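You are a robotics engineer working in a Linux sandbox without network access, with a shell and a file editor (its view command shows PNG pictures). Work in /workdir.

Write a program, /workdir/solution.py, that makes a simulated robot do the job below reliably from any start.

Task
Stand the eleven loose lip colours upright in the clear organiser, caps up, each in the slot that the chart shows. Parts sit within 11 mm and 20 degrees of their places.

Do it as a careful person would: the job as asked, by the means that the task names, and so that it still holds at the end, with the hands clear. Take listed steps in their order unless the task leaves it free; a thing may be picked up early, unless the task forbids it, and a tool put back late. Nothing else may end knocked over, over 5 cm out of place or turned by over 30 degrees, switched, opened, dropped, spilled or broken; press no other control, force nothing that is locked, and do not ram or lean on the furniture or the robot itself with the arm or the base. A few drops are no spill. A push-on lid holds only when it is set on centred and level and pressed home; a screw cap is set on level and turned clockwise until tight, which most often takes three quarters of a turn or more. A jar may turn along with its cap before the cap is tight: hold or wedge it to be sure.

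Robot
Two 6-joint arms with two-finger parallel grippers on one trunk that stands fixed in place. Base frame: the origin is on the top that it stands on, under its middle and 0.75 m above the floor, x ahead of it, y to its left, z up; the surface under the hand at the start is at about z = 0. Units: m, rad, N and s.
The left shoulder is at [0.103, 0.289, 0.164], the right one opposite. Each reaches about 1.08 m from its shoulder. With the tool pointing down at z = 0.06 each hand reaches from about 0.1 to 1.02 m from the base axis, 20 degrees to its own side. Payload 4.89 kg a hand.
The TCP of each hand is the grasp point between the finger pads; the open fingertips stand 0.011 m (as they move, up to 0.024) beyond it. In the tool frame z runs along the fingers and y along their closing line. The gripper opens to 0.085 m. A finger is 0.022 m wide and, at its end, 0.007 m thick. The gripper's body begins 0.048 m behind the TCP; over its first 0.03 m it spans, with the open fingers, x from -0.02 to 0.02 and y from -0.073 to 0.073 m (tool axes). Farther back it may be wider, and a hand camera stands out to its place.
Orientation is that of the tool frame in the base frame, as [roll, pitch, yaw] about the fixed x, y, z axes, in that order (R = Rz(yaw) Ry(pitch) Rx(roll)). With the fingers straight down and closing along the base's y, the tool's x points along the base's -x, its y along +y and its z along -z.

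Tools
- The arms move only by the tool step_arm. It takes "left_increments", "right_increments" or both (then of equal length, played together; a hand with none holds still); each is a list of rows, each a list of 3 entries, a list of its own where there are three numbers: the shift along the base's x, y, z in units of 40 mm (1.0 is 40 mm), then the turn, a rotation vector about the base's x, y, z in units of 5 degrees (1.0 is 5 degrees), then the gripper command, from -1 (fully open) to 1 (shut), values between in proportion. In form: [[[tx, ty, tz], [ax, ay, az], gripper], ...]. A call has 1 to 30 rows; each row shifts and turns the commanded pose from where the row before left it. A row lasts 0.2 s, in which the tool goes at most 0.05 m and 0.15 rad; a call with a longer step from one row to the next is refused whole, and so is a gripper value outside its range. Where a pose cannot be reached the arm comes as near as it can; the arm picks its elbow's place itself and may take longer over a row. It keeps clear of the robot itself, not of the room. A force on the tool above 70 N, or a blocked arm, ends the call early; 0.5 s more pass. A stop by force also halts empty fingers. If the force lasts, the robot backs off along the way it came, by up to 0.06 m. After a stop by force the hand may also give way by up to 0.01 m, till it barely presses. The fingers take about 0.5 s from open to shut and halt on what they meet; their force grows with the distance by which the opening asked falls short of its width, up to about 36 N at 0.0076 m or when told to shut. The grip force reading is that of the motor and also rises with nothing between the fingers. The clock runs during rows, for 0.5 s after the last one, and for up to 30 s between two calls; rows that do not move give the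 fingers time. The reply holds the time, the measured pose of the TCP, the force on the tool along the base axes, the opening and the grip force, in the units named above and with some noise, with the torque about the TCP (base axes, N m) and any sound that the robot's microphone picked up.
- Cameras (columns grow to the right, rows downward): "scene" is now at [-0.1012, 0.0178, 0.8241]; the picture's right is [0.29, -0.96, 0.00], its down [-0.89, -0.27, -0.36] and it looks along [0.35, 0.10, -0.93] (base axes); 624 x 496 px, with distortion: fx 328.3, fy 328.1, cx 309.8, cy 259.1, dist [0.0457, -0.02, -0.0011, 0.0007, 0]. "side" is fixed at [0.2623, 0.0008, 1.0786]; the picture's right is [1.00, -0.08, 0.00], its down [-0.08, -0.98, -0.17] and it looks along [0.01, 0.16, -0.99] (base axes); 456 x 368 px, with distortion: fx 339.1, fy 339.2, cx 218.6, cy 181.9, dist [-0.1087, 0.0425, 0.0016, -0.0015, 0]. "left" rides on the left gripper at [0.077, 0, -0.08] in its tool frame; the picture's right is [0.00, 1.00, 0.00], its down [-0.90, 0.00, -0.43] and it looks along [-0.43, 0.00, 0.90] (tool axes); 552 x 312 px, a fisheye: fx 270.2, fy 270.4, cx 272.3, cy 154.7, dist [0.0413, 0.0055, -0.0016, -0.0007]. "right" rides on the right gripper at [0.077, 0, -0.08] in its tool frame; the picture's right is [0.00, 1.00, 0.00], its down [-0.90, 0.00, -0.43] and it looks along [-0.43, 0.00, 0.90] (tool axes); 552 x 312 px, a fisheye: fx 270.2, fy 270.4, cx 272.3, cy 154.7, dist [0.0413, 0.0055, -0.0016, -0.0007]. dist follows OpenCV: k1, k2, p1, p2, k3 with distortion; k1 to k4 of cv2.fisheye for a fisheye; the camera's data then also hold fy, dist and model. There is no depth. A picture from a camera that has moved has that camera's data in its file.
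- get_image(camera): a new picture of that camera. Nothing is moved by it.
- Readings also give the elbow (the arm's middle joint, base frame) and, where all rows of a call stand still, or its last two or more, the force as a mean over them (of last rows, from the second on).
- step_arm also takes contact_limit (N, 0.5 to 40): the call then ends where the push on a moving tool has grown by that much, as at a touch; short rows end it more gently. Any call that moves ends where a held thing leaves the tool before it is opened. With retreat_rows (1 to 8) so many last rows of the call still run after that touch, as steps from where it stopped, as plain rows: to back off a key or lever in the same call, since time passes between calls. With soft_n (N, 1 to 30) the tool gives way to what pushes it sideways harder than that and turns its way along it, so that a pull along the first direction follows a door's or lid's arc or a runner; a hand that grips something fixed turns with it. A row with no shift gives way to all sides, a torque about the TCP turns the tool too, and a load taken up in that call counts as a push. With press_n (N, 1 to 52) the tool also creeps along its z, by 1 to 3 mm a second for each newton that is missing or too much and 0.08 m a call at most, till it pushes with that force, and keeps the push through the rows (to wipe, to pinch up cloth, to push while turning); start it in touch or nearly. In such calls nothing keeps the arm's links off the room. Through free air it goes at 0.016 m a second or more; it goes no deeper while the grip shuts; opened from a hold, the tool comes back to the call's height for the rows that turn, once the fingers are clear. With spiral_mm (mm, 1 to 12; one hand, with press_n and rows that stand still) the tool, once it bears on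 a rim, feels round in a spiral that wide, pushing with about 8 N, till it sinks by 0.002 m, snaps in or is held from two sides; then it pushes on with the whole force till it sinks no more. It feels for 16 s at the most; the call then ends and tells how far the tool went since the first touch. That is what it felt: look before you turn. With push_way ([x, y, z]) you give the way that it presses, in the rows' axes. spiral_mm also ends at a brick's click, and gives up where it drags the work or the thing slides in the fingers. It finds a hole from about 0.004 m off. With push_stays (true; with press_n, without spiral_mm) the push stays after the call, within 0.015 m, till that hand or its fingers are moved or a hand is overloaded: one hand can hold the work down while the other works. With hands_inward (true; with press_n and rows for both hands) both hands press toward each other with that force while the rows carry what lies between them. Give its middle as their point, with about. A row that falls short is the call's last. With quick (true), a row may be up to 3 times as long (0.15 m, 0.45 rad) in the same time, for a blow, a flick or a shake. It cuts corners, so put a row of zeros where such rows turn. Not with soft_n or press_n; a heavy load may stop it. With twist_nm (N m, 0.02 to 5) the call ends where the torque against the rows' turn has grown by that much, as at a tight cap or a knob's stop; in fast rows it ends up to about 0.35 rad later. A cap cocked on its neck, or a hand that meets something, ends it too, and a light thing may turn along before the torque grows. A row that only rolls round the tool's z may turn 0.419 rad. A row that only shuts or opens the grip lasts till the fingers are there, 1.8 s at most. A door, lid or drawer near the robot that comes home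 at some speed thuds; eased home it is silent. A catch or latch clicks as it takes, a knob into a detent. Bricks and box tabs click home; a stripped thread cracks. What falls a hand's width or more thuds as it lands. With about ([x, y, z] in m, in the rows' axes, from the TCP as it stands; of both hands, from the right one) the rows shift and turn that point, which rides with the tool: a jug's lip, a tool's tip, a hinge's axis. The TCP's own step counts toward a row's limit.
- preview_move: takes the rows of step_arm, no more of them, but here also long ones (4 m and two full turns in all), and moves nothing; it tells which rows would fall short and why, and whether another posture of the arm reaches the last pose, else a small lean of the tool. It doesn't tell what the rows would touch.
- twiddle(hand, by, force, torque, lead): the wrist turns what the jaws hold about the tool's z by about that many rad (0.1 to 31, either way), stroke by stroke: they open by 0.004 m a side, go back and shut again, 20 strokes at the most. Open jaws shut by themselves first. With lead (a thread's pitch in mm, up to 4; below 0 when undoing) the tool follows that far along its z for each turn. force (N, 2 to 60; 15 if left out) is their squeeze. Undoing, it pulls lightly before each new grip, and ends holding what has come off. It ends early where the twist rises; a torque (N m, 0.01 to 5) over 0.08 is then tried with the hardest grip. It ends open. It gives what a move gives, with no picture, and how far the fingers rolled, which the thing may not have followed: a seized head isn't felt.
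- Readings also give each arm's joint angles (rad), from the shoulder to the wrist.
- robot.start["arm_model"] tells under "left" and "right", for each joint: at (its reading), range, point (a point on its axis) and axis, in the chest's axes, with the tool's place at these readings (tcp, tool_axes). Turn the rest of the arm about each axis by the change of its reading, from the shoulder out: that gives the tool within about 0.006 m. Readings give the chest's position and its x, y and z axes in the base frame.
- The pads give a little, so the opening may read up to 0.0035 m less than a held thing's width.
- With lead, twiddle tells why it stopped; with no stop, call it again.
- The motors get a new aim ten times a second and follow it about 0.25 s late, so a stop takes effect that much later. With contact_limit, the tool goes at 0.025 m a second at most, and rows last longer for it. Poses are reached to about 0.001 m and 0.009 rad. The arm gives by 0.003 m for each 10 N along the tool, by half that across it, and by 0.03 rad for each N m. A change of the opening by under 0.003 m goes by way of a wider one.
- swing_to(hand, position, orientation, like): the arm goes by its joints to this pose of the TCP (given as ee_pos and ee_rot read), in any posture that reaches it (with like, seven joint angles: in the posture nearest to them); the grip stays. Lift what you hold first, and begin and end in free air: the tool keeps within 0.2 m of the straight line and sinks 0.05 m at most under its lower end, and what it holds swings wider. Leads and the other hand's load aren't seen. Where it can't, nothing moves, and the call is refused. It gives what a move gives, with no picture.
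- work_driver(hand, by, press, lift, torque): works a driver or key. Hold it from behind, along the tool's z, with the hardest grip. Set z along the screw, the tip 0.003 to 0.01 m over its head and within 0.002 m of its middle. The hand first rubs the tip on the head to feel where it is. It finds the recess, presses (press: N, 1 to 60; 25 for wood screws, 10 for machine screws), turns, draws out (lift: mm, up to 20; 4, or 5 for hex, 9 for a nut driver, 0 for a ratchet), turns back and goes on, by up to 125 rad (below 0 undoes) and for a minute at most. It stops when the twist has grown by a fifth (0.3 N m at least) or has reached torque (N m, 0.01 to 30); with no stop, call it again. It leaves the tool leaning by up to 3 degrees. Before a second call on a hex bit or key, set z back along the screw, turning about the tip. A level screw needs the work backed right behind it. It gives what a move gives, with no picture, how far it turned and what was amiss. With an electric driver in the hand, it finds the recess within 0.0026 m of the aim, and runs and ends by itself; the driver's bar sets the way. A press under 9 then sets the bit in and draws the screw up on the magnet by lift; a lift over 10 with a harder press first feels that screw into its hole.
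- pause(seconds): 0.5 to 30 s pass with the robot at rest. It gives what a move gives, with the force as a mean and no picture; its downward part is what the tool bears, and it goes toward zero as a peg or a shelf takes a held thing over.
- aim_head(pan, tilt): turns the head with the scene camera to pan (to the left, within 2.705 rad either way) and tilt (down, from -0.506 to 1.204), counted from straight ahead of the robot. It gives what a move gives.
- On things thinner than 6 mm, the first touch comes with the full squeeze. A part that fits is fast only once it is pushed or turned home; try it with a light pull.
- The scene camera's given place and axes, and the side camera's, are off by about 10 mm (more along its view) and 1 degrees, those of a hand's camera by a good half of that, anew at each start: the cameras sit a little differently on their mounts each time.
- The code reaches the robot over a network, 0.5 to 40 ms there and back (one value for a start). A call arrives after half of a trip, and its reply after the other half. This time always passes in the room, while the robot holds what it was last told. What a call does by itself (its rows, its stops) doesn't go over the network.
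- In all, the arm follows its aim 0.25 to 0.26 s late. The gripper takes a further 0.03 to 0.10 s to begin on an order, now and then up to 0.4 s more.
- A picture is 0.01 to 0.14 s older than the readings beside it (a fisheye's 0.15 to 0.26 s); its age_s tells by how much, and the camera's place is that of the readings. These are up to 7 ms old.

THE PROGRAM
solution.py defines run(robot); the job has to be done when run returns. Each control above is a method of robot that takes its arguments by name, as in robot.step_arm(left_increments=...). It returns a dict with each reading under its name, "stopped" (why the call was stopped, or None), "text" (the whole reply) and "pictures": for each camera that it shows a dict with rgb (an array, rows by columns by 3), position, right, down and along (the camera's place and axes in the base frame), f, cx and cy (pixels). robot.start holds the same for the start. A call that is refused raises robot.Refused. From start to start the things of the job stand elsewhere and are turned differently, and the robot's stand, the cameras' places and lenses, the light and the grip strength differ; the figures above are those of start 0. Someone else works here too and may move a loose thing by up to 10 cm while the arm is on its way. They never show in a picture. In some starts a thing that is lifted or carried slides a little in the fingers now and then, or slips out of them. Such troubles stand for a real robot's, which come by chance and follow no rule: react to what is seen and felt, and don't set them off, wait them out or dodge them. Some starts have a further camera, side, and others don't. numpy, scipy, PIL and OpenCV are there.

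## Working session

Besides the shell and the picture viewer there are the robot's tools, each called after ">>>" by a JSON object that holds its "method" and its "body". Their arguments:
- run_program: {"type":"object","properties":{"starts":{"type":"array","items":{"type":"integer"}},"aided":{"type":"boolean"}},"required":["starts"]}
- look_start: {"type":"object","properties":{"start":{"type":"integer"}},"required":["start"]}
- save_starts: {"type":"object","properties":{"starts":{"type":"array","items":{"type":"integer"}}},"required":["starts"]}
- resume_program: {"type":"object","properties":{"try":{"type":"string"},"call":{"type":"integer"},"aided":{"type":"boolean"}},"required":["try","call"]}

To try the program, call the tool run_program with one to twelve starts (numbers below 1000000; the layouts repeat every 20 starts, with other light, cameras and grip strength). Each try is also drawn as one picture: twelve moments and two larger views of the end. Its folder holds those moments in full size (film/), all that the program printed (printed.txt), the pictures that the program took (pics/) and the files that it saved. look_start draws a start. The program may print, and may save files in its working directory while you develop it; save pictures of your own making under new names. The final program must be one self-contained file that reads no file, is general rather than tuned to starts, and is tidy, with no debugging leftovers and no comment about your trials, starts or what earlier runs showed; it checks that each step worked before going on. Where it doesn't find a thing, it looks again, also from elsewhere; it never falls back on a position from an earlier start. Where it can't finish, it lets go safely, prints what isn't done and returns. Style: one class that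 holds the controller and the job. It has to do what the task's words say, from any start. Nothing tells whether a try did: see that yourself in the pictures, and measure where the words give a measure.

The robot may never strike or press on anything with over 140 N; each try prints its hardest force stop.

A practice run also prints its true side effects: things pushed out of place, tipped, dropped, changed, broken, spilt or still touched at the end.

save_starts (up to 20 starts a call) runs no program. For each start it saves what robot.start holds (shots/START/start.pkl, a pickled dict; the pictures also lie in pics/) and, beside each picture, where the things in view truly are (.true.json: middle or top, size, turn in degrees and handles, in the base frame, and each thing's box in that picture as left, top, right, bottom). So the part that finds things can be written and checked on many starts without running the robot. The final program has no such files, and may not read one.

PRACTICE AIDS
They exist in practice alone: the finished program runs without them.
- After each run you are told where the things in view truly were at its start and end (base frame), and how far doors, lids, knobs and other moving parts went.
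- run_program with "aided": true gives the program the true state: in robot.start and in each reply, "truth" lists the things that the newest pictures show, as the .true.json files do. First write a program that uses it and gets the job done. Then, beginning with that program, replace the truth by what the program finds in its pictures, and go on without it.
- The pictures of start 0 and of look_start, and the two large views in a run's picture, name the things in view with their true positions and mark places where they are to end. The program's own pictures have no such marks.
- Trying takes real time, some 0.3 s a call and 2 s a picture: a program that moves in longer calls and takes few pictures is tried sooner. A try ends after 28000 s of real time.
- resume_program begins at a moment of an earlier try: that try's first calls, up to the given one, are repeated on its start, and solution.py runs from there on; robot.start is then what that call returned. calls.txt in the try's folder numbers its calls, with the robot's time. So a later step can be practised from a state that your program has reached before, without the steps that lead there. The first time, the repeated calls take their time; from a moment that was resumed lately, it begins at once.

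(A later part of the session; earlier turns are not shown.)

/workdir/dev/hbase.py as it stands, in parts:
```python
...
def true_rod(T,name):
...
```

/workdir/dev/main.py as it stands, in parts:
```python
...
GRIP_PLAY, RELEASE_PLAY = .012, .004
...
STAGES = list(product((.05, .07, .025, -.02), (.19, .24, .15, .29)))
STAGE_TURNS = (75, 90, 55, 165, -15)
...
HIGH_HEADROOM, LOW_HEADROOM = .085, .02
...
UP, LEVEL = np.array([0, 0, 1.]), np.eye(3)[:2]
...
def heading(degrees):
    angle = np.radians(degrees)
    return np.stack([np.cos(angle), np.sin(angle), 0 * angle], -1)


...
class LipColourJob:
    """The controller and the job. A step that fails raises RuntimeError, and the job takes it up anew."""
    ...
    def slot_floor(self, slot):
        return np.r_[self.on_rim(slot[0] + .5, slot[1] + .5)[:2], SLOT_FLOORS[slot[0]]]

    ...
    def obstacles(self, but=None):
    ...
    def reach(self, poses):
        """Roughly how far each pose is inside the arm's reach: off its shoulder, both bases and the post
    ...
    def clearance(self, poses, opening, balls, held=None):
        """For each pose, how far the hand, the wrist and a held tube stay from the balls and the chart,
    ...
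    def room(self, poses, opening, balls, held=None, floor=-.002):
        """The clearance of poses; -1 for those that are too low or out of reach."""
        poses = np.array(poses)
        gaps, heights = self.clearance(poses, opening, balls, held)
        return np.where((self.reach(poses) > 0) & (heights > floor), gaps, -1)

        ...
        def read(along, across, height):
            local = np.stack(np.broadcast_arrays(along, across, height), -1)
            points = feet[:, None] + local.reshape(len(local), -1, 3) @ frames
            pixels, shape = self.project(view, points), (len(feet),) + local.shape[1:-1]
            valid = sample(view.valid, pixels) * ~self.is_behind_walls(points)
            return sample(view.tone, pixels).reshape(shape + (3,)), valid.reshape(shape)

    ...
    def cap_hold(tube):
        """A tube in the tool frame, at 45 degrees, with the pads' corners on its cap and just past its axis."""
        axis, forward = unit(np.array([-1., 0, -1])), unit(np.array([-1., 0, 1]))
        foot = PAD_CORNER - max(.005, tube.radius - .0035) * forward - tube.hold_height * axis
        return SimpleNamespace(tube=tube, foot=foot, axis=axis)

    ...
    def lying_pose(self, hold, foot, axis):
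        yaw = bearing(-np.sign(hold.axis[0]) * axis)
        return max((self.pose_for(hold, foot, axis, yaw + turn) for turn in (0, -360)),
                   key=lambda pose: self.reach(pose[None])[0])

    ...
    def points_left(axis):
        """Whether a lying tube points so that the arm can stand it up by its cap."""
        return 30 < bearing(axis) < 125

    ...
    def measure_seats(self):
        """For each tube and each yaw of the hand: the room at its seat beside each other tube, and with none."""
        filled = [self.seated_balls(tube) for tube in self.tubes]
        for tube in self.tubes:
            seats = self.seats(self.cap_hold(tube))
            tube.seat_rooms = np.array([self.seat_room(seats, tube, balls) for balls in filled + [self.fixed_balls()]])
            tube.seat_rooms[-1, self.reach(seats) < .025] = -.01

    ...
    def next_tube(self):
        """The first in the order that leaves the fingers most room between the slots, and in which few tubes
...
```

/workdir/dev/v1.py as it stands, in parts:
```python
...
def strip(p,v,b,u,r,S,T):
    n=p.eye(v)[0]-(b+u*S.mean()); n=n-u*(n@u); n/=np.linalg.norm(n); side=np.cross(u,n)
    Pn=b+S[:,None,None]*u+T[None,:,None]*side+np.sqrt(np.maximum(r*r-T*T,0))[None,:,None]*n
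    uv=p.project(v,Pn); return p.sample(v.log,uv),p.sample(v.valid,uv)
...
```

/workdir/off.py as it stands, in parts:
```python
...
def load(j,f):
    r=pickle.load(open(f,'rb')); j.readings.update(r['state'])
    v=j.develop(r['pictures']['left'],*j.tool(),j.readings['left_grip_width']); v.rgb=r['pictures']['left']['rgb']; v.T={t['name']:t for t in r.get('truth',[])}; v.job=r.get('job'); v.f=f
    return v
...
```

View /workdir/runs/046_start191/film.png

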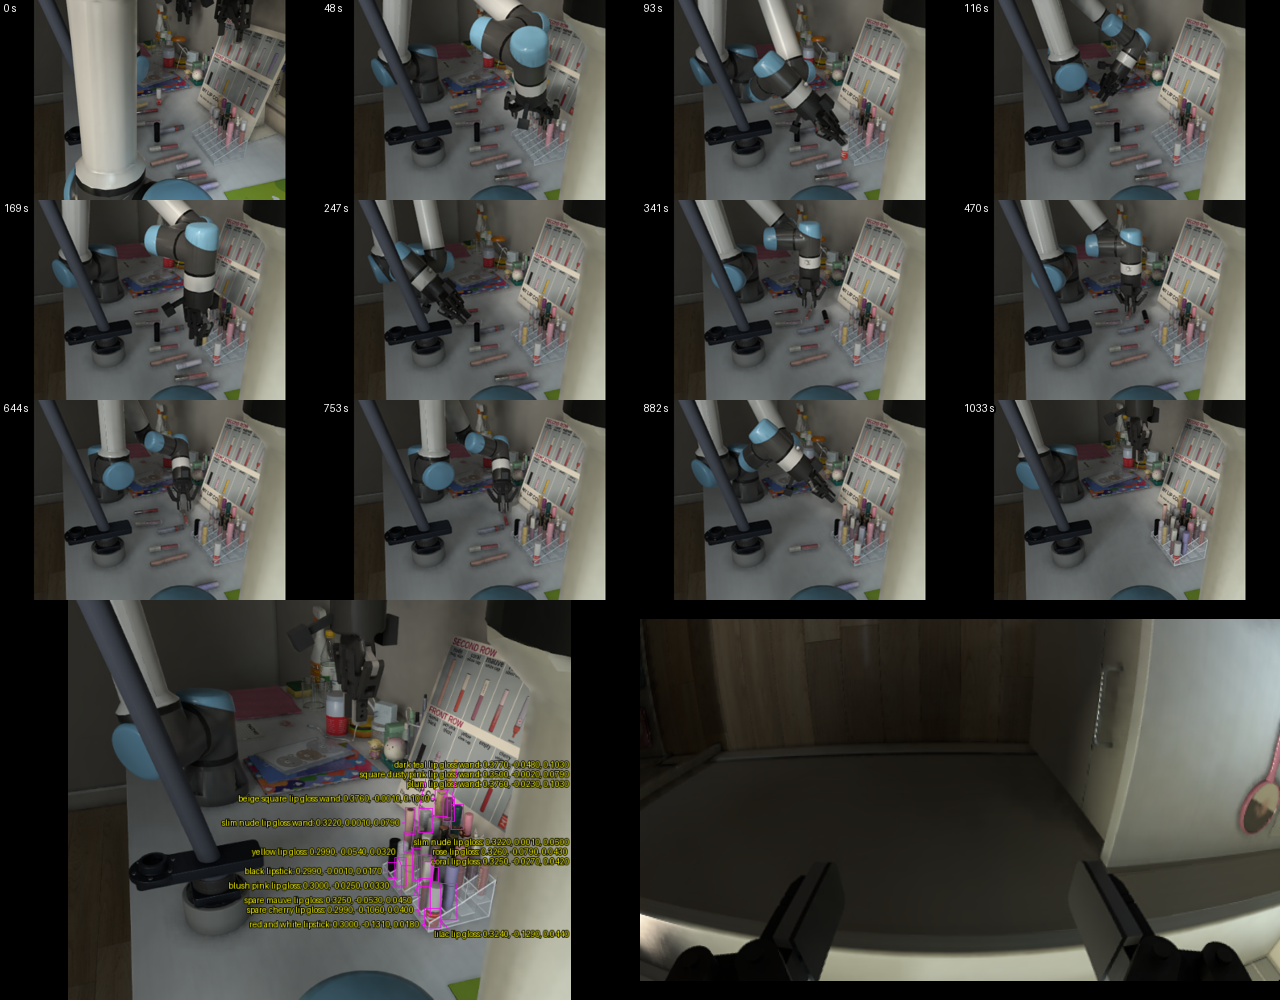

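View /workdir/tmp/final_046.png

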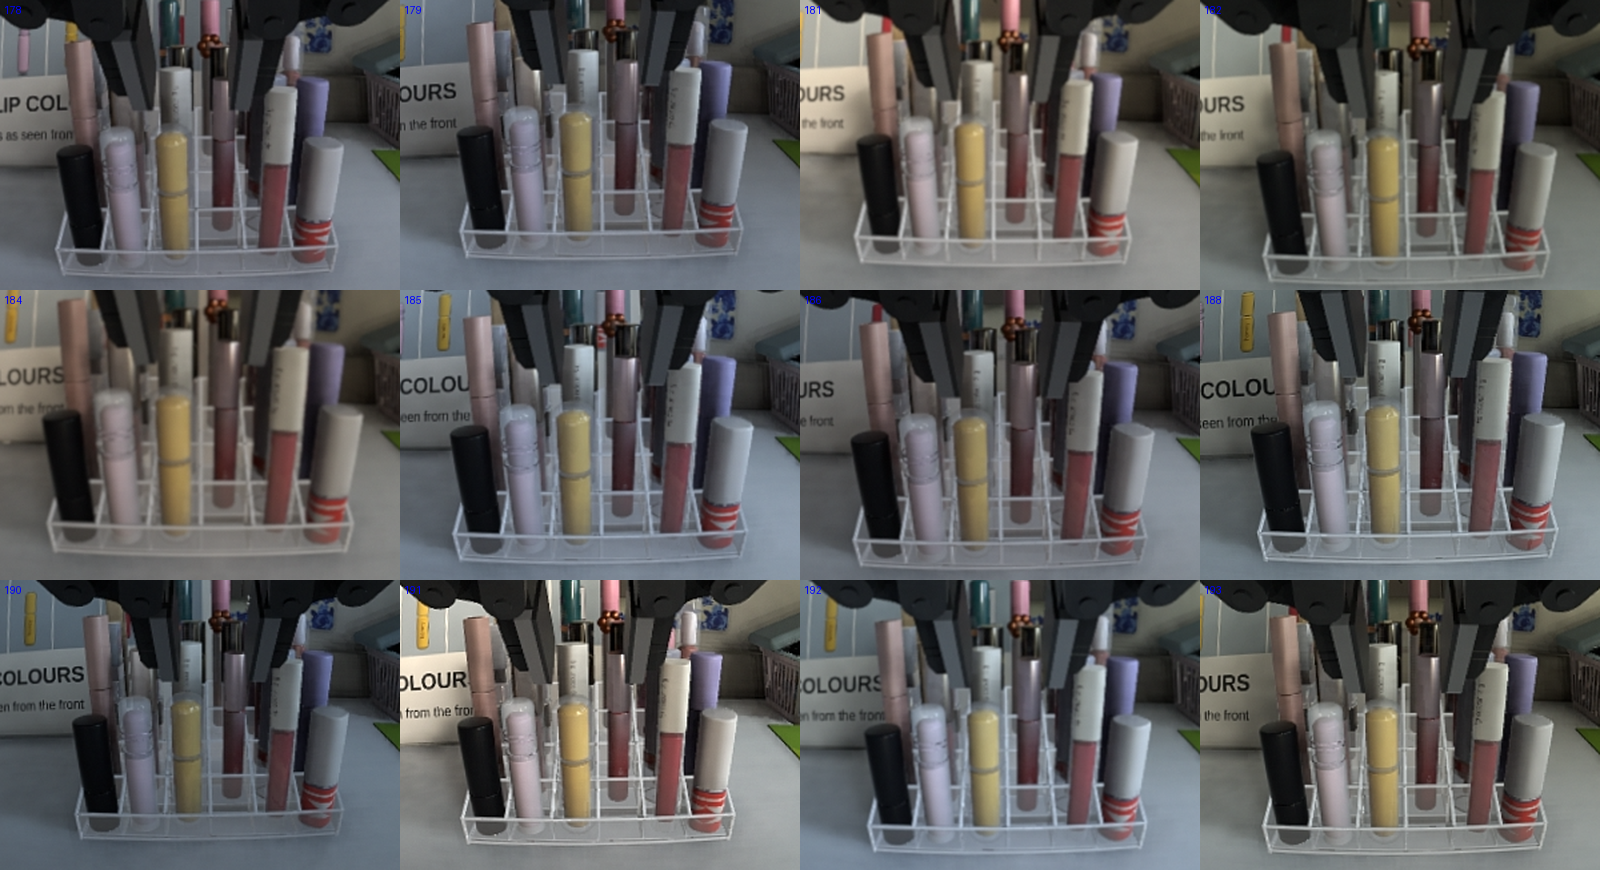

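```bash
cd /workdir && cat ed.py; ls shots | tr '\n' ' '; ls -t tmp/*.py | head -12; ls shots/11 shots/11/pics; python - <<'EOF'
import json,glob
for f in glob.glob('shots/11/pics/*scene*.true.json'):
    j=json.load(open(f)); print(type(j)); print(str(j)[:700])
    for t in (j if isinstance(j,list) else j.get('things',[])):
        if 'organ' in t['name'] or 'chart' in t['name']: print(t)
EOF
```

```text
"""tiny editing helper: replace methods of dev/main.py by name"""
import re
P='/workdir/dev/main.py'
def span(s,name):
    m=re.search(r'^(    @\w+\n)?    def %s\('%name,s,re.M); assert m,name
    e=re.compile(r'^(    @|    def |    # -----|def )',re.M).search(s,m.end()); return m.start(),e.start()
def put(name,text):
    s=open(P).read(); a,b=span(s,name); t=text.strip('\n')
    open(P,'w').write(s[:a]+(t+'\n\n'+('\n' if s[b:].startswith('def ') else '') if t else '')+s[b:])
def after(name,text):
    s=open(P).read(); a,b=span(s,name); open(P,'w').write(s[:b]+text.strip('\n')+'\n\n'+s[b:])
def sub(old,new):
    s=open(P).read(); assert s.count(old)==1,(s.count(old),old); open(P,'w').write(s.replace(old,new))
0 1 10 11 114 12 13 14 15 16 17 18 19 2 200 201 202 203 204 205 206 207 208 209 210 211 212 213 214 215 216 217 218 3 4 5 6 7 8 9 tmp/m17.py
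tmp/m16.py
tmp/m15.py
tmp/m14.py
tmp/m13.py
tmp/m12.py
tmp/m2.py
tmp/m11.py
tmp/m10.py
tmp/m9.py
tmp/m8.py
tmp/m7.py
shots/11:
pics
start.pkl

shots/11/pics:
000_left.json
000_left.png
000_left.true.json
000_right.json
000_right.png
000_right.true.json
000_scene.json
000_scene.png
000_scene.true.json
000_side.json
000_side.png
000_side.true.json
<class 'dict'>
{'time_s': 0.0, 'things': [{'name': 'slim nude lip gloss', 'centre': [0.186, -0.079, 0.007], 'size': [0.013, 0.013, 0.084], 'yaw': -88.0, 'tilt': 90, 'foot_top_z': [0.0, 0.013], 'box': [231, 343, 292, 368]}, {'name': 'coral lip gloss', 'centre': [0.218, -0.169, 0.007], 'size': [0.014, 0.014, 0.069], 'yaw': -98.0, 'tilt': 90, 'foot_top_z': [0.0, 0.014], 'box': [280, 395, 333, 416]}, {'name': 'spare mauve lip gloss', 'centre': [0.182, 0.13, 0.008], 'size': [0.015, 0.015, 0.073], 'yaw': -98.0, 'tilt': 90, 'foot_top_z': [0.0, 0.015], 'box': [205, 246, 249, 261]}, {'name': 'rose lip gloss', 'centre': [0.195, 0.217, 0.007], 'size': [0.013, 0.013, 0.07], 'yaw': -96.0, 'tilt': 90, 'foot_top_z': [0.0
{'name': 'lip colour chart', 'centre': [0.495, 0.083, 0.17], 'size': [0.32, 0.135, 0.34], 'yaw': -85.0, 'tilt': 0, 'foot_top_z': [0.0, 0.34], 'box': [352, -3, 582, 322]}
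```

```bash
cd /workdir && grep -l "chart *=" tmp/*.py dev/*.py | head; grep -h "chart *=" tmp/*.py | head -5; grep -m2 -i "chart\|organiser" runs/039_start*/log.txt | head -20; cat dev/hbase.py | head -60
```

```text
tmp/e6.py
tmp/main_before_job.py
dev/final_v10.py
dev/final_v11.py
dev/final_v12.py
dev/final_v7.py
dev/final_v8.py
dev/hbase.py
dev/main.py
dev/v10.py
        from_chart = self.chart[0] - (tube.foot + tube.length / 2 * tube.axis)[0]
        self.chart = None
            (misfit, slots), chart = min(((self.chart_slots(view, chart), chart) for chart in charts),
                self.chart = chart
runs/039_start1/log.txt:  28   51.0   85 organiser 1.00 [ 0.2861 -0.0654  0.3645  0.    ] [-2.9  1.3 -7.8] [-0.75 -0.46 -0.14]
runs/039_start1/log.txt:  32   56.3   94 chart 0.64 [ 0.4374  0.1206 -2.      0.    ] None
runs/039_start149/log.txt:  28   48.8   81 organiser 0.26 [ 0.3507 -0.146   0.7566  0.    ] [-40.2  64.3  17.2] [14.95 12.51 -0.2 ]
runs/039_start149/log.txt:  44   65.7  109 organiser 0.83 [ 0.3361 -0.1652  0.8705  0.    ] [ -3.1  -1.7 -10.1] [-0.35  0.37 -0.67]
runs/039_start152/log.txt:  28   49.8   83 organiser 0.82 [ 0.3362 -0.1154  0.7228  0.    ] [-2.4 -5.5 -6. ] [-1.05  0.33  0.4 ]
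runs/039_start152/log.txt:  32   55.1   92 chart 0.59 [ 4.755e-01  3.260e-02 -2.000e+00 -1.900e-03] None
runs/039_start154/log.txt:  28   47.6   83 organiser 0.97 [ 0.2865 -0.1654  0.6487  0.    ] [ 6.9 -7.1 -2.3] [-0.32  0.52 -0.51]
runs/039_start154/log.txt:  32   52.7   90 chart 0.60 [ 0.4175  0.0106 -2.      0.    ] None
runs/039_start19/log.txt:  28   47.6   84 organiser 0.89 [ 0.3364 -0.1661  1.0715  0.    ] [2.2 0.9 2.9] [-0.28  0.82 -0.34]
runs/039_start19/log.txt:  32   53.7   93 chart 0.59 [ 4.739e-01  1.700e-03  6.000e+00 -1.900e-03] None
runs/039_start45/log.txt:  28   48.9   85 organiser 0.95 [ 0.3361 -0.1649 -0.1545  0.    ] [  7.    2.4 -16.8] [-0.21  0.23  0.18]
runs/039_start45/log.txt:  32   54.2   93 chart 0.62 [ 0.4861 -0.0409  0.      0.    ] None
runs/039_start50/log.txt:  28   49.1   83 organiser 0.97 [ 0.336  -0.1149  0.612   0.    ] [ 2.4 -9.6 -8.5] [-0.19 -0.14  0.12]
runs/039_start50/log.txt:  32   54.1   90 chart 0.60 [ 0.4896  0.039   2.     -0.0038] None
runs/039_start56/log.txt:  28   48.5   80 organiser 0.99 [ 0.336  -0.1146  0.0295  0.    ] [ 6.9 -0.9 -6.4] [-0.28 -0.16 -0.03]
runs/039_start56/log.txt:  32   53.8   88 chart 0.63 [0.461  0.0494 0.     0.    ] None

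# ======================= DEBUG HARNESS =======================
import pickle, time
TRUE={'red and white lipstick':('red and white lipstick',30),'black lipstick':('black lipstick',28),'yellow gloss':('yellow lip gloss',58),'pale pink gloss':('blush pink lip gloss',60),'lilac gloss':('lilac lip gloss',72),'grey gloss':('grey lip gloss',44),'rose gloss':('rose lip gloss',70),'mauve gloss':('spare mauve lip gloss',73),'coral gloss':('coral lip gloss',69),'nude gloss':('slim nude lip gloss',84),'cherry gloss':('spare cherry lip gloss',73)}
def true_rod(T,name):
    n,bl=TRUE[name]; t=T.get(n)
    if t is None: return None
    w=T.get(n+' wand') or T.get(n+' cap'); c=np.array(t['centre']); tl=np.radians(t['tilt'])
    if abs(t['tilt']-90)<=1.5:
        u=heading(t['yaw']-90.)
        if w is not None: d=unit((np.array(w['centre'])-c)*[1,1,0]); u=u if u@d>.99 else d
    elif t['tilt']<=1: u=UP
    elif w is not None:
        d=unit(np.array(w['centre'])-c); u=unit(d*[1,1,0])*np.sin(tl)+UP*np.cos(tl)
    else: u=heading(t['yaw']-90.)*np.sin(tl)+UP*np.cos(tl)
    return c-u*bl/2e3,u
class Spy:
    def __init__(s,robot): s.r=robot; s.start=robot.start; s.Refused=robot.Refused; s.T={}; s.fresh={}; s.last=None; s.log=open('log.txt','w',buffering=1); s.np=0; s.n=0
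    def __getattr__(s,k):
        f=getattr(s.r,k)
        def g(**a):
            r=f(**a); s.last=r; s.n+=1
            if k=='get_image':
                s.fresh={t['name']:t for t in r.get('truth',[])}; s.T.update(s.fresh)
            if k=='preview_move':
                s.np+=1
                if 'short' in r['text']: print('   preview',r['text'][:150],file=s.log)
            elif r.get('stopped') or 'heard' in r['text'] or 'short by' in r['text']: print('   stop',s.n,r['left_ee_pos'],r['left_contact_force'],(r.get('stopped') or '')[:110],[l for l in r['text'].split('\n') if 'heard' in l or 'short by' in l],file=s.log)
            return r
        return g
class Debug(LipColourJob):
    def __init__(s,robot):
        super().__init__(Spy(robot)); s.n=0; s.tag='x'; s.t0=time.time()
    def say(s,*a): print('%4d %6.1f %4.0f'%(s.robot.n,s.readings['clock'],time.time()-s.t0),*a,file=s.robot.log)
    def look(s,slack=1):
        v=super().look(slack); s.n+=1; import sys
        who=next(n for n in (sys._getframe(i).f_code.co_name for i in (1,2,3)) if n not in('look_at','<listcomp>'))
        r=dict(s.robot.last); r['state']={k:x for k,x in s.readings.items() if k not in('pictures','text','truth','arm_model')}
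        r['job']=dict(mount=s.mount,organiser=s.organiser,chart=s.chart,tint=s.desk_tint,tubes={t.name:(t.foot,t.axis,t.placed,t.slot) for t in s.tubes},held=s.held and (s.held.tube.name,s.held.foot,s.held.axis))
        pickle.dump(r,open(f'{s.n:03d}_{s.tag}_{who}.pkl','wb')); s.say('look',s.n,who,np.round(s.pose(),3).tolist()); return v
    def fit_rim(s,views,first):
        r=super().fit_rim(views,first); first and s.say('organiser %.2f'%r[0],np.round(r[1],4),np.round(r[2][:3]*1e3,1),np.round(np.degrees(r[2][3:]),2)); return r
    def find_chart(s,view):
        r=super().find_chart(view); s.say('chart %.2f'%r[0],np.round(r[1],4),s.robot.T.get('lip colour chart',{}).get('centre')); return r
```

```bash
cd /workdir && cat > tmp/n1.py <<'EOF'
import sys, json, glob, pickle, importlib.util
import numpy as np
from types import SimpleNamespace
from multiprocessing import Pool
src=open(sys.argv[1]).read()+open('dev/hbase.py').read()
exec(src)
SL={'black lipstick':(0,0),'pale pink gloss':(0,1),'yellow gloss':(0,2),'cherry gloss':(0,4),'red and white lipstick':(0,5),'nude gloss':(1,0),'coral gloss':(1,1),'mauve gloss':(1,2),'rose gloss':(1,3),'grey gloss':(1,4),'lilac gloss':(1,5)}
def build(n):
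    T={}
    for d in (n,200+n):
        for f in glob.glob(f'shots/{d}/pics/*.true.json'):
            for t in json.load(open(f))['things']: T.setdefault(t['name'],t)
    j=LipColourJob(SimpleNamespace(start=pickle.load(open(f'shots/{n}/start.pkl','rb'))))
    b=np.array(T['plum lip gloss']['centre'])
    j.organiser=np.array([b[0]-.091,b[1]-.043,.5,0])
    c=T['lip colour chart']; yaw=c['yaw']+90
    off=np.array([-.068,-.002]); a=np.radians(yaw)
    j.chart=np.r_[np.array(c['centre'][:2])+off@[[np.cos(a),np.sin(a)],[-np.sin(a),np.cos(a)]],yaw,0]
    for t in j.tubes:
        t.slot=SL[t.name]; t.foot,t.axis=true_rod(T,t.name)
        if t.axis[2]>.5: t.foot=t.foot*[1,1,0]
    j.headroom=LOW_HEADROOM; j.measure_seats()
    return j
def stages(j,tube,stg=None,trn=None):
    balls=j.obstacles(but=tube)
    middles,turns=zip(*[(np.r_[j.organiser[:2]+s,tube.radius],t) for s,t in product(stg or STAGES,trn or STAGE_TURNS)])
    op=2*tube.radius+GRIP_PLAY
    P=lambda h,a=0:[j.lying_pose(h,m-tube.length/2*x,x) for m,x in zip(middles,heading(np.add(turns,a)))]
    h=j.cap_hold(tube)
    here=j.room(P(h),op,balls,h)
    then=np.min([j.room(P(h,a),op,balls) for a in(-7,0,7)],0)
    then=np.where([j.points_left(x) for x in heading(turns)],then,-2)
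    k=np.argsort(-np.minimum(here,.02)-np.minimum(then,.01),kind='stable')[0]
    return middles[k],turns[k],here,then,k
def work(n):
    j=build(n); out=[f'layout {n} org {j.organiser[:2].round(3)} chart {j.chart.round(3)}']
    while t:=j.next_tube():
        m,turn,here,then,k=stages(j,t)
        t.axis=heading(float(turn)); t.foot=m-t.length/2*t.axis; t.failures=1; t.stuck=True; t.staged=True
        u=j.next_tube(); s=f'{t.name.split()[0]}:{((here>.004)&(then>.0035)).sum()}'
        if u is not t:
            _,_,h2,t2,k2=stages(j,u); s+=f'(->{u.name.split()[0]} {((h2>.004)&(t2>.0035)).sum()})'
        out.append(s); t.placed=True; t.foot=j.slot_floor(t.slot); t.axis=UP
    return ' '.join(out)
if __name__=='__main__':
    with Pool(4) as p:
        for s in p.imap(work,range(20)): print(s)
EOF
time OMP_NUM_THREADS=1 python tmp/n1.py dev/main.py
```

```text
multiprocessing.pool.RemoteTraceback: 
"""
Traceback (most recent call last):
  File "/workdir/tmp/n1.py", line 36, in work
    j=build(n); out=[f'layout {n} org {j.organiser[:2].round(3)} chart {j.chart.round(3)}']
  File "/workdir/tmp/n1.py", line 14, in build
    b=np.array(T['plum lip gloss']['centre'])
               ~^^^^^^^^^^^^^^^^^^
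KeyError: 'plum lip gloss'
"""

The above exception was the direct cause of the following exception:

Traceback (most recent call last):
  File "/workdir/tmp/n1.py", line 47, in <module>
    for s in p.imap(work,range(20)): print(s)
             ~~~~~~^^^^^^^^^^^^^^^^
KeyError: 'plum lip gloss'

real	0m1.008s
user	0m0.612s
sys	0m0.183s
```

```bash
cd /workdir && python - <<'EOF'
s=open('tmp/n1.py').read()
s=s.replace("""    b=np.array(T['plum lip gloss']['centre'])
    j.organiser=np.array([b[0]-.091,b[1]-.043,.5,0])
""","""    j.organiser=np.array([.286 if n in(1,3,11,14,17) else .336,-.065 if n in(0,1,11) else -.165 if n in(5,8,9,13,14,19) else -.115,.5,0])
""")
s=s.replace("""t.foot,t.axis=true_rod(T,t.name)
""","""t.foot,t.axis=true_rod(T,t.name) or (np.array([j.organiser[0]-.05,j.organiser[1]-.25,t.radius]),heading(180.))
""")
s=s.replace("c=T['lip colour chart']","c=T.get('lip colour chart') or dict(centre=j.organiser[:2]+[.21,.16],yaw=-90)")
open('tmp/n1.py','w').write(s)
EOF
time OMP_NUM_THREADS=1 python tmp/n1.py dev/main.py
```

```text
layout 0 org [ 0.336 -0.065] chart [0.478 0.093 0.    0.   ] red:14(->yellow 8) yellow:15(->lilac 6) pale:13 black:14(->coral 6) coral:12 mauve:12 rose:12 grey:13 nude:13 lilac:13 cherry:13
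layout 1 org [ 0.286 -0.065] chart [0.428 0.093 0.    0.   ] red:4(->yellow 1) yellow:2 pale:2 black:4 coral:2 mauve:1 rose:2 grey:2 nude:2 lilac:2 cherry:2
layout 2 org [ 0.336 -0.115] chart [0.478 0.043 0.    0.   ] red:17(->yellow 8) yellow:16 pale:14 black:17(->coral 5) coral:12 mauve:12 rose:12 grey:14 nude:14 lilac:14 cherry:14
layout 3 org [ 0.286 -0.115] chart [0.429 0.037 0.    0.   ] red:8(->yellow 3) yellow:8(->lilac 2) pale:9 black:9(->coral 2) coral:5 mauve:5 rose:5 grey:5 nude:4 lilac:5 cherry:5
layout 4 org [ 0.336 -0.115] chart [0.478 0.043 0.    0.   ] red:16(->yellow 8) yellow:16 pale:14 black:18(->coral 6) coral:13 mauve:13 rose:13 grey:14 nude:14 lilac:14 cherry:14
layout 5 org [ 0.336 -0.165] chart [ 0.478 -0.007  0.     0.   ] red:18(->yellow 8) yellow:16 pale:16 black:21(->coral 9) coral:16 mauve:17 rose:17 grey:17 nude:16 lilac:17 cherry:17
layout 6 org [ 0.336 -0.115] chart [0.478 0.043 0.    0.   ] red:15(->yellow 5) yellow:13 pale:13 black:16(->coral 5) coral:12 mauve:12 rose:12 grey:14 nude:14 lilac:14 cherry:14
layout 7 org [ 0.336 -0.115] chart [0.478 0.043 0.    0.   ] red:18(->yellow 10) yellow:18 pale:15 black:20(->coral 7) coral:14 mauve:14 rose:14 grey:14 nude:14 lilac:14 cherry:14
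layout 8 org [ 0.336 -0.165] chart [ 0.478 -0.007  0.     0.   ] red:16(->yellow 8) yellow:16(->lilac 6) pale:14 black:16(->coral 6) coral:13 mauve:13 rose:13 grey:17 nude:16 lilac:17 cherry:17
layout 9 org [ 0.336 -0.165] chart [ 0.478 -0.007  0.     0.   ] red:22(->yellow 14) yellow:22 pale:18 black:22(->coral 10) coral:17 mauve:17 rose:17 grey:17 nude:16 lilac:17 cherry:17
layout 10 org [ 0.336 -0.115] chart [0.478 0.043 0.    0.   ] red:17(->yellow 9) yellow:17 pale:14 black:20(->coral 7) coral:14 mauve:14 rose:14 grey:14 nude:14 lilac:14 cherry:14
layout 11 org [ 0.286 -0.065] chart [0.427 0.075 5.    0.   ] red:2(->yellow 0) yellow:2 pale:2 black:2(->coral 0) coral:1 mauve:0 rose:1 grey:1 nude:0 lilac:1 cherry:1
layout 12 org [ 0.336 -0.115] chart [0.478 0.043 0.    0.   ] red:17(->yellow 8) yellow:16 pale:14 black:17(->coral 5) coral:12 mauve:12 rose:12 grey:14 nude:14 lilac:14 cherry:14
layout 13 org [ 0.336 -0.165] chart [ 0.478 -0.007  0.     0.   ] red:18(->yellow 9) yellow:17 pale:16 black:20(->coral 10) coral:17 mauve:17 rose:17 grey:17 nude:16 lilac:17 cherry:17
layout 14 org [ 0.286 -0.165] chart [ 0.428 -0.007  0.     0.   ] red:12(->yellow 4) yellow:11(->lilac 3) pale:10 black:14(->coral 4) coral:9 mauve:9 rose:9 grey:9 nude:9 lilac:9 cherry:9
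layout 15 org [ 0.336 -0.115] chart [0.478 0.043 0.    0.   ] red:17(->yellow 9) yellow:17(->lilac 6) pale:14 black:20(->coral 7) coral:14 mauve:14 rose:14 grey:14 nude:14 lilac:14 cherry:14
layout 16 org [ 0.336 -0.115] chart [0.478 0.043 0.    0.   ] red:20(->yellow 12) yellow:20 pale:16 black:20(->coral 7) coral:14 mauve:14 rose:14 grey:14 nude:14 lilac:14 cherry:14
layout 17 org [ 0.286 -0.115] chart [0.428 0.043 0.    0.   ] red:8(->yellow 3) yellow:8 pale:6 black:9(->coral 1) coral:4 mauve:4 rose:4 grey:5 nude:4 lilac:5 cherry:5
layout 18 org [ 0.336 -0.115] chart [0.478 0.043 0.    0.   ] red:15(->yellow 7) yellow:15(->lilac 5) pale:13 black:15(->coral 5) coral:12 mauve:12 rose:12 grey:14 nude:14 lilac:14 cherry:14
layout 19 org [ 0.336 -0.165] chart [ 0.478 -0.007  0.     0.   ] red:19(->yellow 11) yellow:19 pale:16 black:19(->coral 8) coral:15 mauve:16 rose:17 grey:17 nude:16 lilac:17 cherry:17
real	1m17.910s
user	2m32.101s
sys	0m1.343s
```

```bash
cd /workdir && cat > tmp/n2.py <<'EOF'
import sys; sys.argv=['x','dev/main.py']
exec(open('tmp/n1.py').read().split("def work")[0])
A=[.09,.07,.06,.05,.04,.025,0,-.02,-.04,-.06,-.08]; Lf=[.29,.24,.215,.19,.17,.15,.13,.1,.05,0,-.05,-.1,-.15,-.2,-.25]
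def show(j,t):
    print('tube',t.name)
    for turn in (55,75,90,105):
        _,_,h,th,k=stages(j,t,list(product(A,Lf)),[turn])
        v=np.minimum(h,th).reshape(len(A),-1)
        rows.append([' '.join('%2d'%min(x*1e3,30) if x>.0035 else ' .' for x in r) for r in v])
for n,done,name,stage in ((11,3,'coral gloss','black lipstick'),(11,5,'mauve gloss',None),(11,0,'yellow gloss','red and white lipstick')):
    j=build(n); by={t.name:t for t in j.tubes}
    for nm in ['red and white lipstick','yellow gloss','pale pink gloss','black lipstick','coral gloss'][:done]:
        t=by[nm]; t.placed=True; t.foot=j.slot_floor(t.slot); t.axis=UP
    if stage:
        t=by[stage]; m,turn,*_=stages(j,t); t.axis=heading(float(turn)); t.foot=m-t.length/2*t.axis; print('staged',m[:2]-j.organiser[:2],turn)
    rows=[]; show(j,by[name])
    print('      ',' | '.join([' '.join('%2d'%abs(l*100) for l in Lf)]*3))
    for a,r in zip(A,zip(*rows[:3])): print('%6.3f'%a,' | '.join(r))
    print('105:',[ (a,r) for a,r in zip(A,rows[3]) if r.strip(' .')])
EOF
time OMP_NUM_THREADS=1 python tmp/n2.py
```

```text
staged [0.025 0.19 ] 75
tube coral gloss
       28 24 21 19 17 15 13 10  5  0  5 10 15 20 25 | 28 24 21 19 17 15 13 10  5  0  5 10 15 20 25 | 28 24 21 19 17 15 13 10  5  0  5 10 15 20 25
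 0.090  .  .  .  .  .  .  .  .  .  .  .  .  .  .  . |  .  .  .  .  .  .  .  .  .  .  .  .  .  .  . |  .  .  .  .  .  .  .  .  .  .  .  .  .  .  .
 0.070  .  .  .  .  .  .  .  .  .  .  .  .  .  .  . |  .  .  .  .  .  .  .  .  .  .  .  .  .  .  . |  .  .  .  .  .  .  .  .  .  .  .  .  .  .  .
 0.060  .  .  .  .  .  .  .  .  .  .  .  .  .  .  . |  .  .  .  .  .  .  .  .  .  .  .  .  .  .  . |  .  .  .  .  .  .  .  .  .  .  .  .  .  .  .
 0.050  .  .  .  .  .  .  .  .  .  .  .  .  .  .  . |  .  .  .  .  .  .  .  .  .  .  .  .  .  .  . |  .  .  .  .  .  .  .  .  .  .  .  .  .  .  .
 0.040  .  .  .  .  .  .  .  .  .  .  .  .  .  .  . |  .  .  .  .  .  .  .  .  .  .  .  .  .  .  . |  .  .  .  .  .  .  .  .  .  .  .  .  .  .  .
 0.025  .  .  .  .  .  .  .  .  .  .  .  .  .  .  . |  .  .  .  .  .  .  .  .  .  .  .  .  .  .  . |  .  .  .  .  .  .  .  .  .  .  .  .  .  .  .
 0.000  .  .  .  .  .  .  .  .  .  .  .  .  .  .  . |  .  .  .  .  .  .  .  .  .  .  .  .  .  .  . |  .  .  .  .  .  .  .  .  .  .  .  .  .  .  .
-0.020  .  .  .  .  .  .  .  .  .  .  .  .  .  .  . |  .  .  .  .  .  .  .  .  .  .  .  .  .  .  . |  .  .  .  .  .  .  .  .  .  .  .  .  .  .  .
-0.040  .  .  .  .  .  .  .  .  .  .  .  .  .  .  . |  .  .  .  .  .  .  .  .  .  .  .  .  .  .  . |  .  .  .  .  .  .  .  .  .  .  .  .  .  .  .
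-0.060  .  .  .  .  .  .  .  .  .  .  .  .  .  .  . |  .  .  .  .  .  .  .  .  .  .  .  .  .  .  . |  .  .  .  .  .  .  .  .  .  .  .  .  .  .  .
-0.080  .  .  .  .  .  .  .  .  .  .  .  .  .  .  . |  .  .  .  .  .  .  .  .  .  .  .  .  .  .  . |  .  .  .  .  .  .  .  .  .  .  .  .  .  .  .
105: []
tube mauve gloss
       28 24 21 19 17 15 13 10  5  0  5 10 15 20 25 | 28 24 21 19 17 15 13 10  5  0  5 10 15 20 25 | 28 24 21 19 17 15 13 10  5  0  5 10 15 20 25
 0.090  .  .  .  .  .  .  .  .  .  .  .  .  .  .  . |  .  .  .  .  .  .  .  .  .  .  .  .  .  .  . |  .  .  .  .  .  .  .  .  .  .  .  .  .  .  .
 0.070  .  .  .  .  .  .  .  .  .  .  .  .  .  .  . |  .  .  .  .  .  .  .  .  .  .  .  .  .  .  . |  .  .  .  .  .  .  .  .  .  .  .  .  .  .  .
 0.060  .  .  .  .  .  .  .  .  .  .  .  .  .  .  . |  .  .  .  .  .  .  .  .  .  .  .  .  .  .  . |  .  .  .  .  .  .  .  .  .  .  .  .  .  .  .
 0.050  .  .  .  .  .  .  .  .  .  .  .  .  .  .  . |  .  .  .  .  .  .  .  .  .  .  .  .  .  .  . |  .  .  .  .  .  .  .  3  .  .  .  .  .  .  .
 0.040  .  .  .  .  .  .  .  .  .  .  .  .  .  .  . |  .  .  .  .  .  .  .  .  .  .  .  .  .  .  . |  .  .  .  .  .  .  .  .  .  .  .  .  .  .  .
 0.025  .  .  .  .  .  .  .  .  .  .  .  .  .  .  . |  .  .  .  .  .  .  .  .  .  .  .  .  .  .  . |  .  .  .  .  .  .  .  .  .  .  .  .  .  .  .
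 0.000  .  .  .  .  .  .  .  .  .  .  .  .  .  .  . |  .  .  .  .  .  .  .  .  .  .  .  .  .  .  . |  .  .  .  .  .  .  .  .  .  .  .  .  .  .  .
-0.020  .  .  .  .  .  .  .  .  .  .  .  .  .  .  . |  .  .  .  .  .  .  .  .  .  .  .  .  .  .  . |  .  .  .  .  .  .  .  .  .  .  .  .  .  .  .
-0.040  .  .  .  .  .  .  .  .  .  .  .  .  .  .  . |  .  .  .  .  .  .  .  .  .  .  .  .  .  .  . |  .  .  .  .  .  .  .  .  .  .  .  .  .  .  .
-0.060  .  .  .  6  .  .  .  .  .  .  .  .  .  .  . |  .  .  .  .  .  .  .  .  .  .  .  .  .  .  . |  .  .  .  .  .  .  .  .  .  .  .  .  .  .  .
-0.080  .  .  .  .  .  .  .  .  .  .  .  .  .  .  . |  .  .  .  .  .  .  .  .  .  .  .  .  .  .  . |  .  .  .  .  .  .  .  .  .  .  .  .  .  .  .
105: []
staged [0.025 0.19 ] 75
tube yellow gloss
       28 24 21 19 17 15 13 10  5  0  5 10 15 20 25 | 28 24 21 19 17 15 13 10  5  0  5 10 15 20 25 | 28 24 21 19 17 15 13 10  5  0  5 10 15 20 25
 0.090  .  .  .  .  .  .  .  .  .  .  .  .  .  .  . |  .  .  .  .  .  .  .  .  .  .  .  .  .  .  . |  .  .  .  .  .  .  .  .  .  .  .  .  .  .  .
 0.070  .  .  .  .  .  .  .  .  .  .  .  .  .  .  . |  .  .  .  .  .  .  .  .  .  .  .  .  .  .  . |  .  .  .  .  .  .  .  .  .  .  .  .  .  .  .
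 0.060  .  .  .  .  .  .  .  .  .  .  .  .  .  .  . |  .  .  .  .  .  .  .  .  .  .  .  .  .  .  . |  .  .  .  .  .  .  .  .  .  .  .  .  .  .  .
 0.050  .  .  .  .  .  .  .  .  .  .  .  .  .  .  . |  .  .  .  .  .  .  .  .  .  .  .  .  .  .  . |  .  .  .  .  .  .  .  .  .  .  .  .  .  .  .
 0.040  .  .  .  .  .  .  .  .  .  .  .  .  .  .  . |  .  .  .  .  .  .  .  .  .  .  .  .  .  .  . |  .  .  .  .  .  .  .  .  .  .  .  .  .  .  .
 0.025  .  .  .  .  .  .  .  .  .  .  .  .  .  .  . |  .  .  .  .  .  .  .  .  .  .  .  .  .  .  . |  .  .  .  .  .  .  .  .  .  .  .  .  .  .  .
 0.000  .  .  .  .  .  .  .  .  .  .  .  .  .  .  . |  .  .  .  .  .  .  .  .  .  .  .  .  .  .  . |  .  .  .  .  .  .  .  .  .  .  .  .  .  .  .
-0.020  .  .  .  .  .  .  .  .  .  .  .  .  .  .  . |  .  .  .  .  .  .  .  .  .  .  .  .  .  .  . |  .  .  .  .  .  .  .  .  .  .  .  .  .  .  .
-0.040  .  .  .  4  .  .  .  .  .  .  .  .  .  .  . |  .  .  .  .  .  .  .  .  .  .  .  .  .  .  . |  .  .  .  .  .  .  .  .  .  .  .  .  .  .  .
-0.060  .  .  .  .  .  .  .  .  .  .  .  .  .  .  . |  .  .  .  .  .  .  .  .  .  .  .  .  .  .  . |  .  .  .  .  .  .  .  .  .  .  .  .  .  .  .
-0.080  .  .  .  .  .  .  .  .  .  .  .  .  .  .  . |  .  .  .  .  .  .  .  .  .  .  .  .  .  .  . |  .  .  .  .  .  .  .  .  .  .  .  .  .  .  .
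105: []
real	0m15.502s
user	0m15.091s
sys	0m0.351s
```

```bash
cd /workdir && grep -m2 -i " chart \| organiser " runs/*_start{11,31,51,71,91,111,131,151,1,21,41}/log.txt 2>/dev/null | cut -c1-150; cat > tmp/n3.py <<'EOF'
import sys; sys.argv=['x','dev/main.py']
exec(open('tmp/n1.py').read().split("def work")[0])
j=build(11); by={t.name:t for t in j.tubes}
for nm in ['red and white lipstick','yellow gloss','pale pink gloss','black lipstick','coral gloss']:
    t=by[nm]; t.placed=True; t.foot=j.slot_floor(t.slot); t.axis=UP
t=by['mauve gloss']; balls=j.obstacles(but=t); far=np.array([[5,5,5,.01]]); op=2*t.radius+GRIP_PLAY
for spot in ((.025,.19),(.05,.19),(.025,.15),(.05,.15),(0,.15),(0,.12),(-.04,.1),(-.04,0),(-.04,-.1),(-.04,-.2)):
    s=''
    for turn in (48,55,62,68,75,82,90,97):
        x=heading(float(turn)); m=np.r_[j.organiser[:2]+spot,t.radius]
        p=j.lying_pose(j.cap_hold(t),m-t.length/2*x,x)[None]
        s+=' | %d: r%4.0f c%4.0f b%4.0f'%(turn,j.reach(p)[0]*1e3,j.clearance(p,op,far)[0][0]*1e3,j.clearance(p,op,balls)[0][0]*1e3)
    print('%-14s'%(spot,),s)
EOF
python tmp/n3.py
```

```text
runs/021_start11/log.txt:  28   54.7  148 organiser 1.00 [ 0.286  -0.0658  0.4135  0.    ] [-9.6  2.6  0.9] [-1.19  0.02  0.31]
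runs/021_start11/log.txt:  32   64.3  179 chart 0.58 [ 4.258e-01  7.820e-02  4.000e+00 -1.900e-03] None
runs/023_start31/log.txt:  28   46.5  103 organiser 0.96 [ 0.2859 -0.0658  0.6715  0.    ] [  0.6  -3.2 -11.7] [-0.02  0.36 -0.12]
runs/023_start31/log.txt:  32   54.2  134 chart 0.61 [ 4.257e-01  7.820e-02  4.000e+00 -1.900e-03] None
runs/040_start51/log.txt:  28   51.7   87 organiser 0.99 [ 0.2859 -0.0656  0.8925  0.    ] [ -7.   -0.3 -10.3] [-0.48  0.5  -0.18]
runs/040_start51/log.txt:  32   57.4   97 chart 0.61 [4.23e-01 7.66e-02 6.00e+00 3.80e-03] None
runs/017_start1/log.txt:  49.0   91 organiser 1.00 [ 0.2861 -0.0654  0.5739  0.    ] [-3.7  1.  -7.7] [-0.79 -0.19 -0.28]
runs/017_start1/log.txt:  58.2  110 chart 0.61 [ 0.4404  0.1186  0.     -0.0019] None
runs/020_start1/log.txt:  28   51.0   97 organiser 1.00 [ 0.2859 -0.0655  0.3819  0.    ] [-3.4  1.7 -7.7] [-0.58 -0.33 -0.12]
runs/020_start1/log.txt:  32   59.9  117 chart 0.63 [ 0.4372  0.1205 -2.      0.    ] None
runs/039_start1/log.txt:  28   51.0   85 organiser 1.00 [ 0.2861 -0.0654  0.3645  0.    ] [-2.9  1.3 -7.8] [-0.75 -0.46 -0.14]
runs/039_start1/log.txt:  32   56.3   94 chart 0.64 [ 0.4374  0.1206 -2.      0.    ] None
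runs/023_start21/log.txt:  28   45.4   95 organiser 1.00 [ 0.2863 -0.0659  0.6915  0.    ] [-1.9 -3.9 -0.7] [-0.29  0.73  0.01]
runs/023_start21/log.txt:  32   53.2  115 chart 0.59 [ 0.439   0.1221 -2.      0.0038] None
(0.025, 0.19)   | 48: r 135 c -69 b -69 | 55: r 110 c -48 b -48 | 62: r  83 c -23 b -23 | 68: r  60 c   0 b   0 | 75: r  33 c  16 b  16 | 82: r   6 c  23 b  23 | 90: r -25 c  30 b  25 | 97: r -50 c  30 b  24
(0.05, 0.19)    | 48: r 150 c -92 b -92 | 55: r 134 c -71 b -71 | 62: r 108 c -47 b -47 | 68: r  85 c -23 b -23 | 75: r  57 c  -8 b  -8 | 82: r  30 c  -0 b  -0 | 90: r  -1 c  10 b  10 | 97: r -26 c  20 b  20
(0.025, 0.15)   | 48: r 149 c -65 b -65 | 55: r 123 c -44 b -44 | 62: r  96 c -20 b -20 | 68: r  73 c   3 b   3 | 75: r  45 c  19 b  19 | 82: r  18 c  26 b  26 | 90: r -11 c  30 b  30 | 97: r -35 c  30 b  30
(0.05, 0.15)    | 48: r 150 c -89 b -89 | 55: r 146 c -68 b -68 | 62: r 119 c -43 b -43 | 68: r  96 c -20 b -20 | 75: r  69 c  -5 b  -5 | 82: r  42 c   3 b   3 | 90: r  12 c  13 b  13 | 97: r -12 c  23 b  23
(0, 0.15)       | 48: r 126 c -42 b -42 | 55: r 100 c -21 b -21 | 62: r  73 c   4 b   4 | 68: r  49 c  27 b  27 | 75: r  22 c  30 b  30 | 82: r  -5 c  30 b  30 | 90: r -34 c  30 b  29 | 97: r -57 c  30 b  22
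(0, 0.12)       | 48: r 139 c -39 b -39 | 55: r 112 c -18 b -18 | 62: r  85 c   6 b   6 | 68: r  62 c  29 b  15 | 75: r  35 c  30 b  13 | 82: r   9 c  30 b  12 | 90: r -19 c  30 b  11 | 97: r -41 c  30 b   8
(-0.04, 0.1)    | 48: r 115 c  -0 b  -4 | 55: r  88 c  21 b  -3 | 62: r  60 c  30 b  -4 | 68: r  37 c  30 b  -6 | 75: r  11 c  30 b  -8 | 82: r -14 c  30 b  -6 | 90: r -39 c  30 b  -4 | 97: r -58 c  30 b  -6
(-0.04, 0)      | 48: r 150 c   8 b -29 | 55: r 150 c  29 b -22 | 62: r 123 c  30 b -22 | 68: r 101 c  30 b -20 | 75: r  77 c  30 b -18 | 82: r  56 c  30 b -14 | 90: r  35 c  30 b -10 | 97: r  22 c  30 b  -6
(-0.04, -0.1)   | 48: r 150 c  16 b -40 | 55: r 150 c  30 b -30 | 62: r 142 c  30 b -30 | 68: r 129 c  30 b -32 | 75: r 112 c  30 b -31 | 82: r  95 c  30 b -16 | 90: r  73 c  30 b -19 | 97: r  53 c  30 b -18
(-0.04, -0.2)   | 48: r 150 c   6 b -40 | 55: r 140 c  19 b -30 | 62: r 125 c  30 b -28 | 68: r 111 c  30 b -28 | 75: r  94 c  30 b -29 | 82: r  77 c  30 b -16 | 90: r  55 c  30 b  -8 | 97: r  36 c  30 b  -7
```

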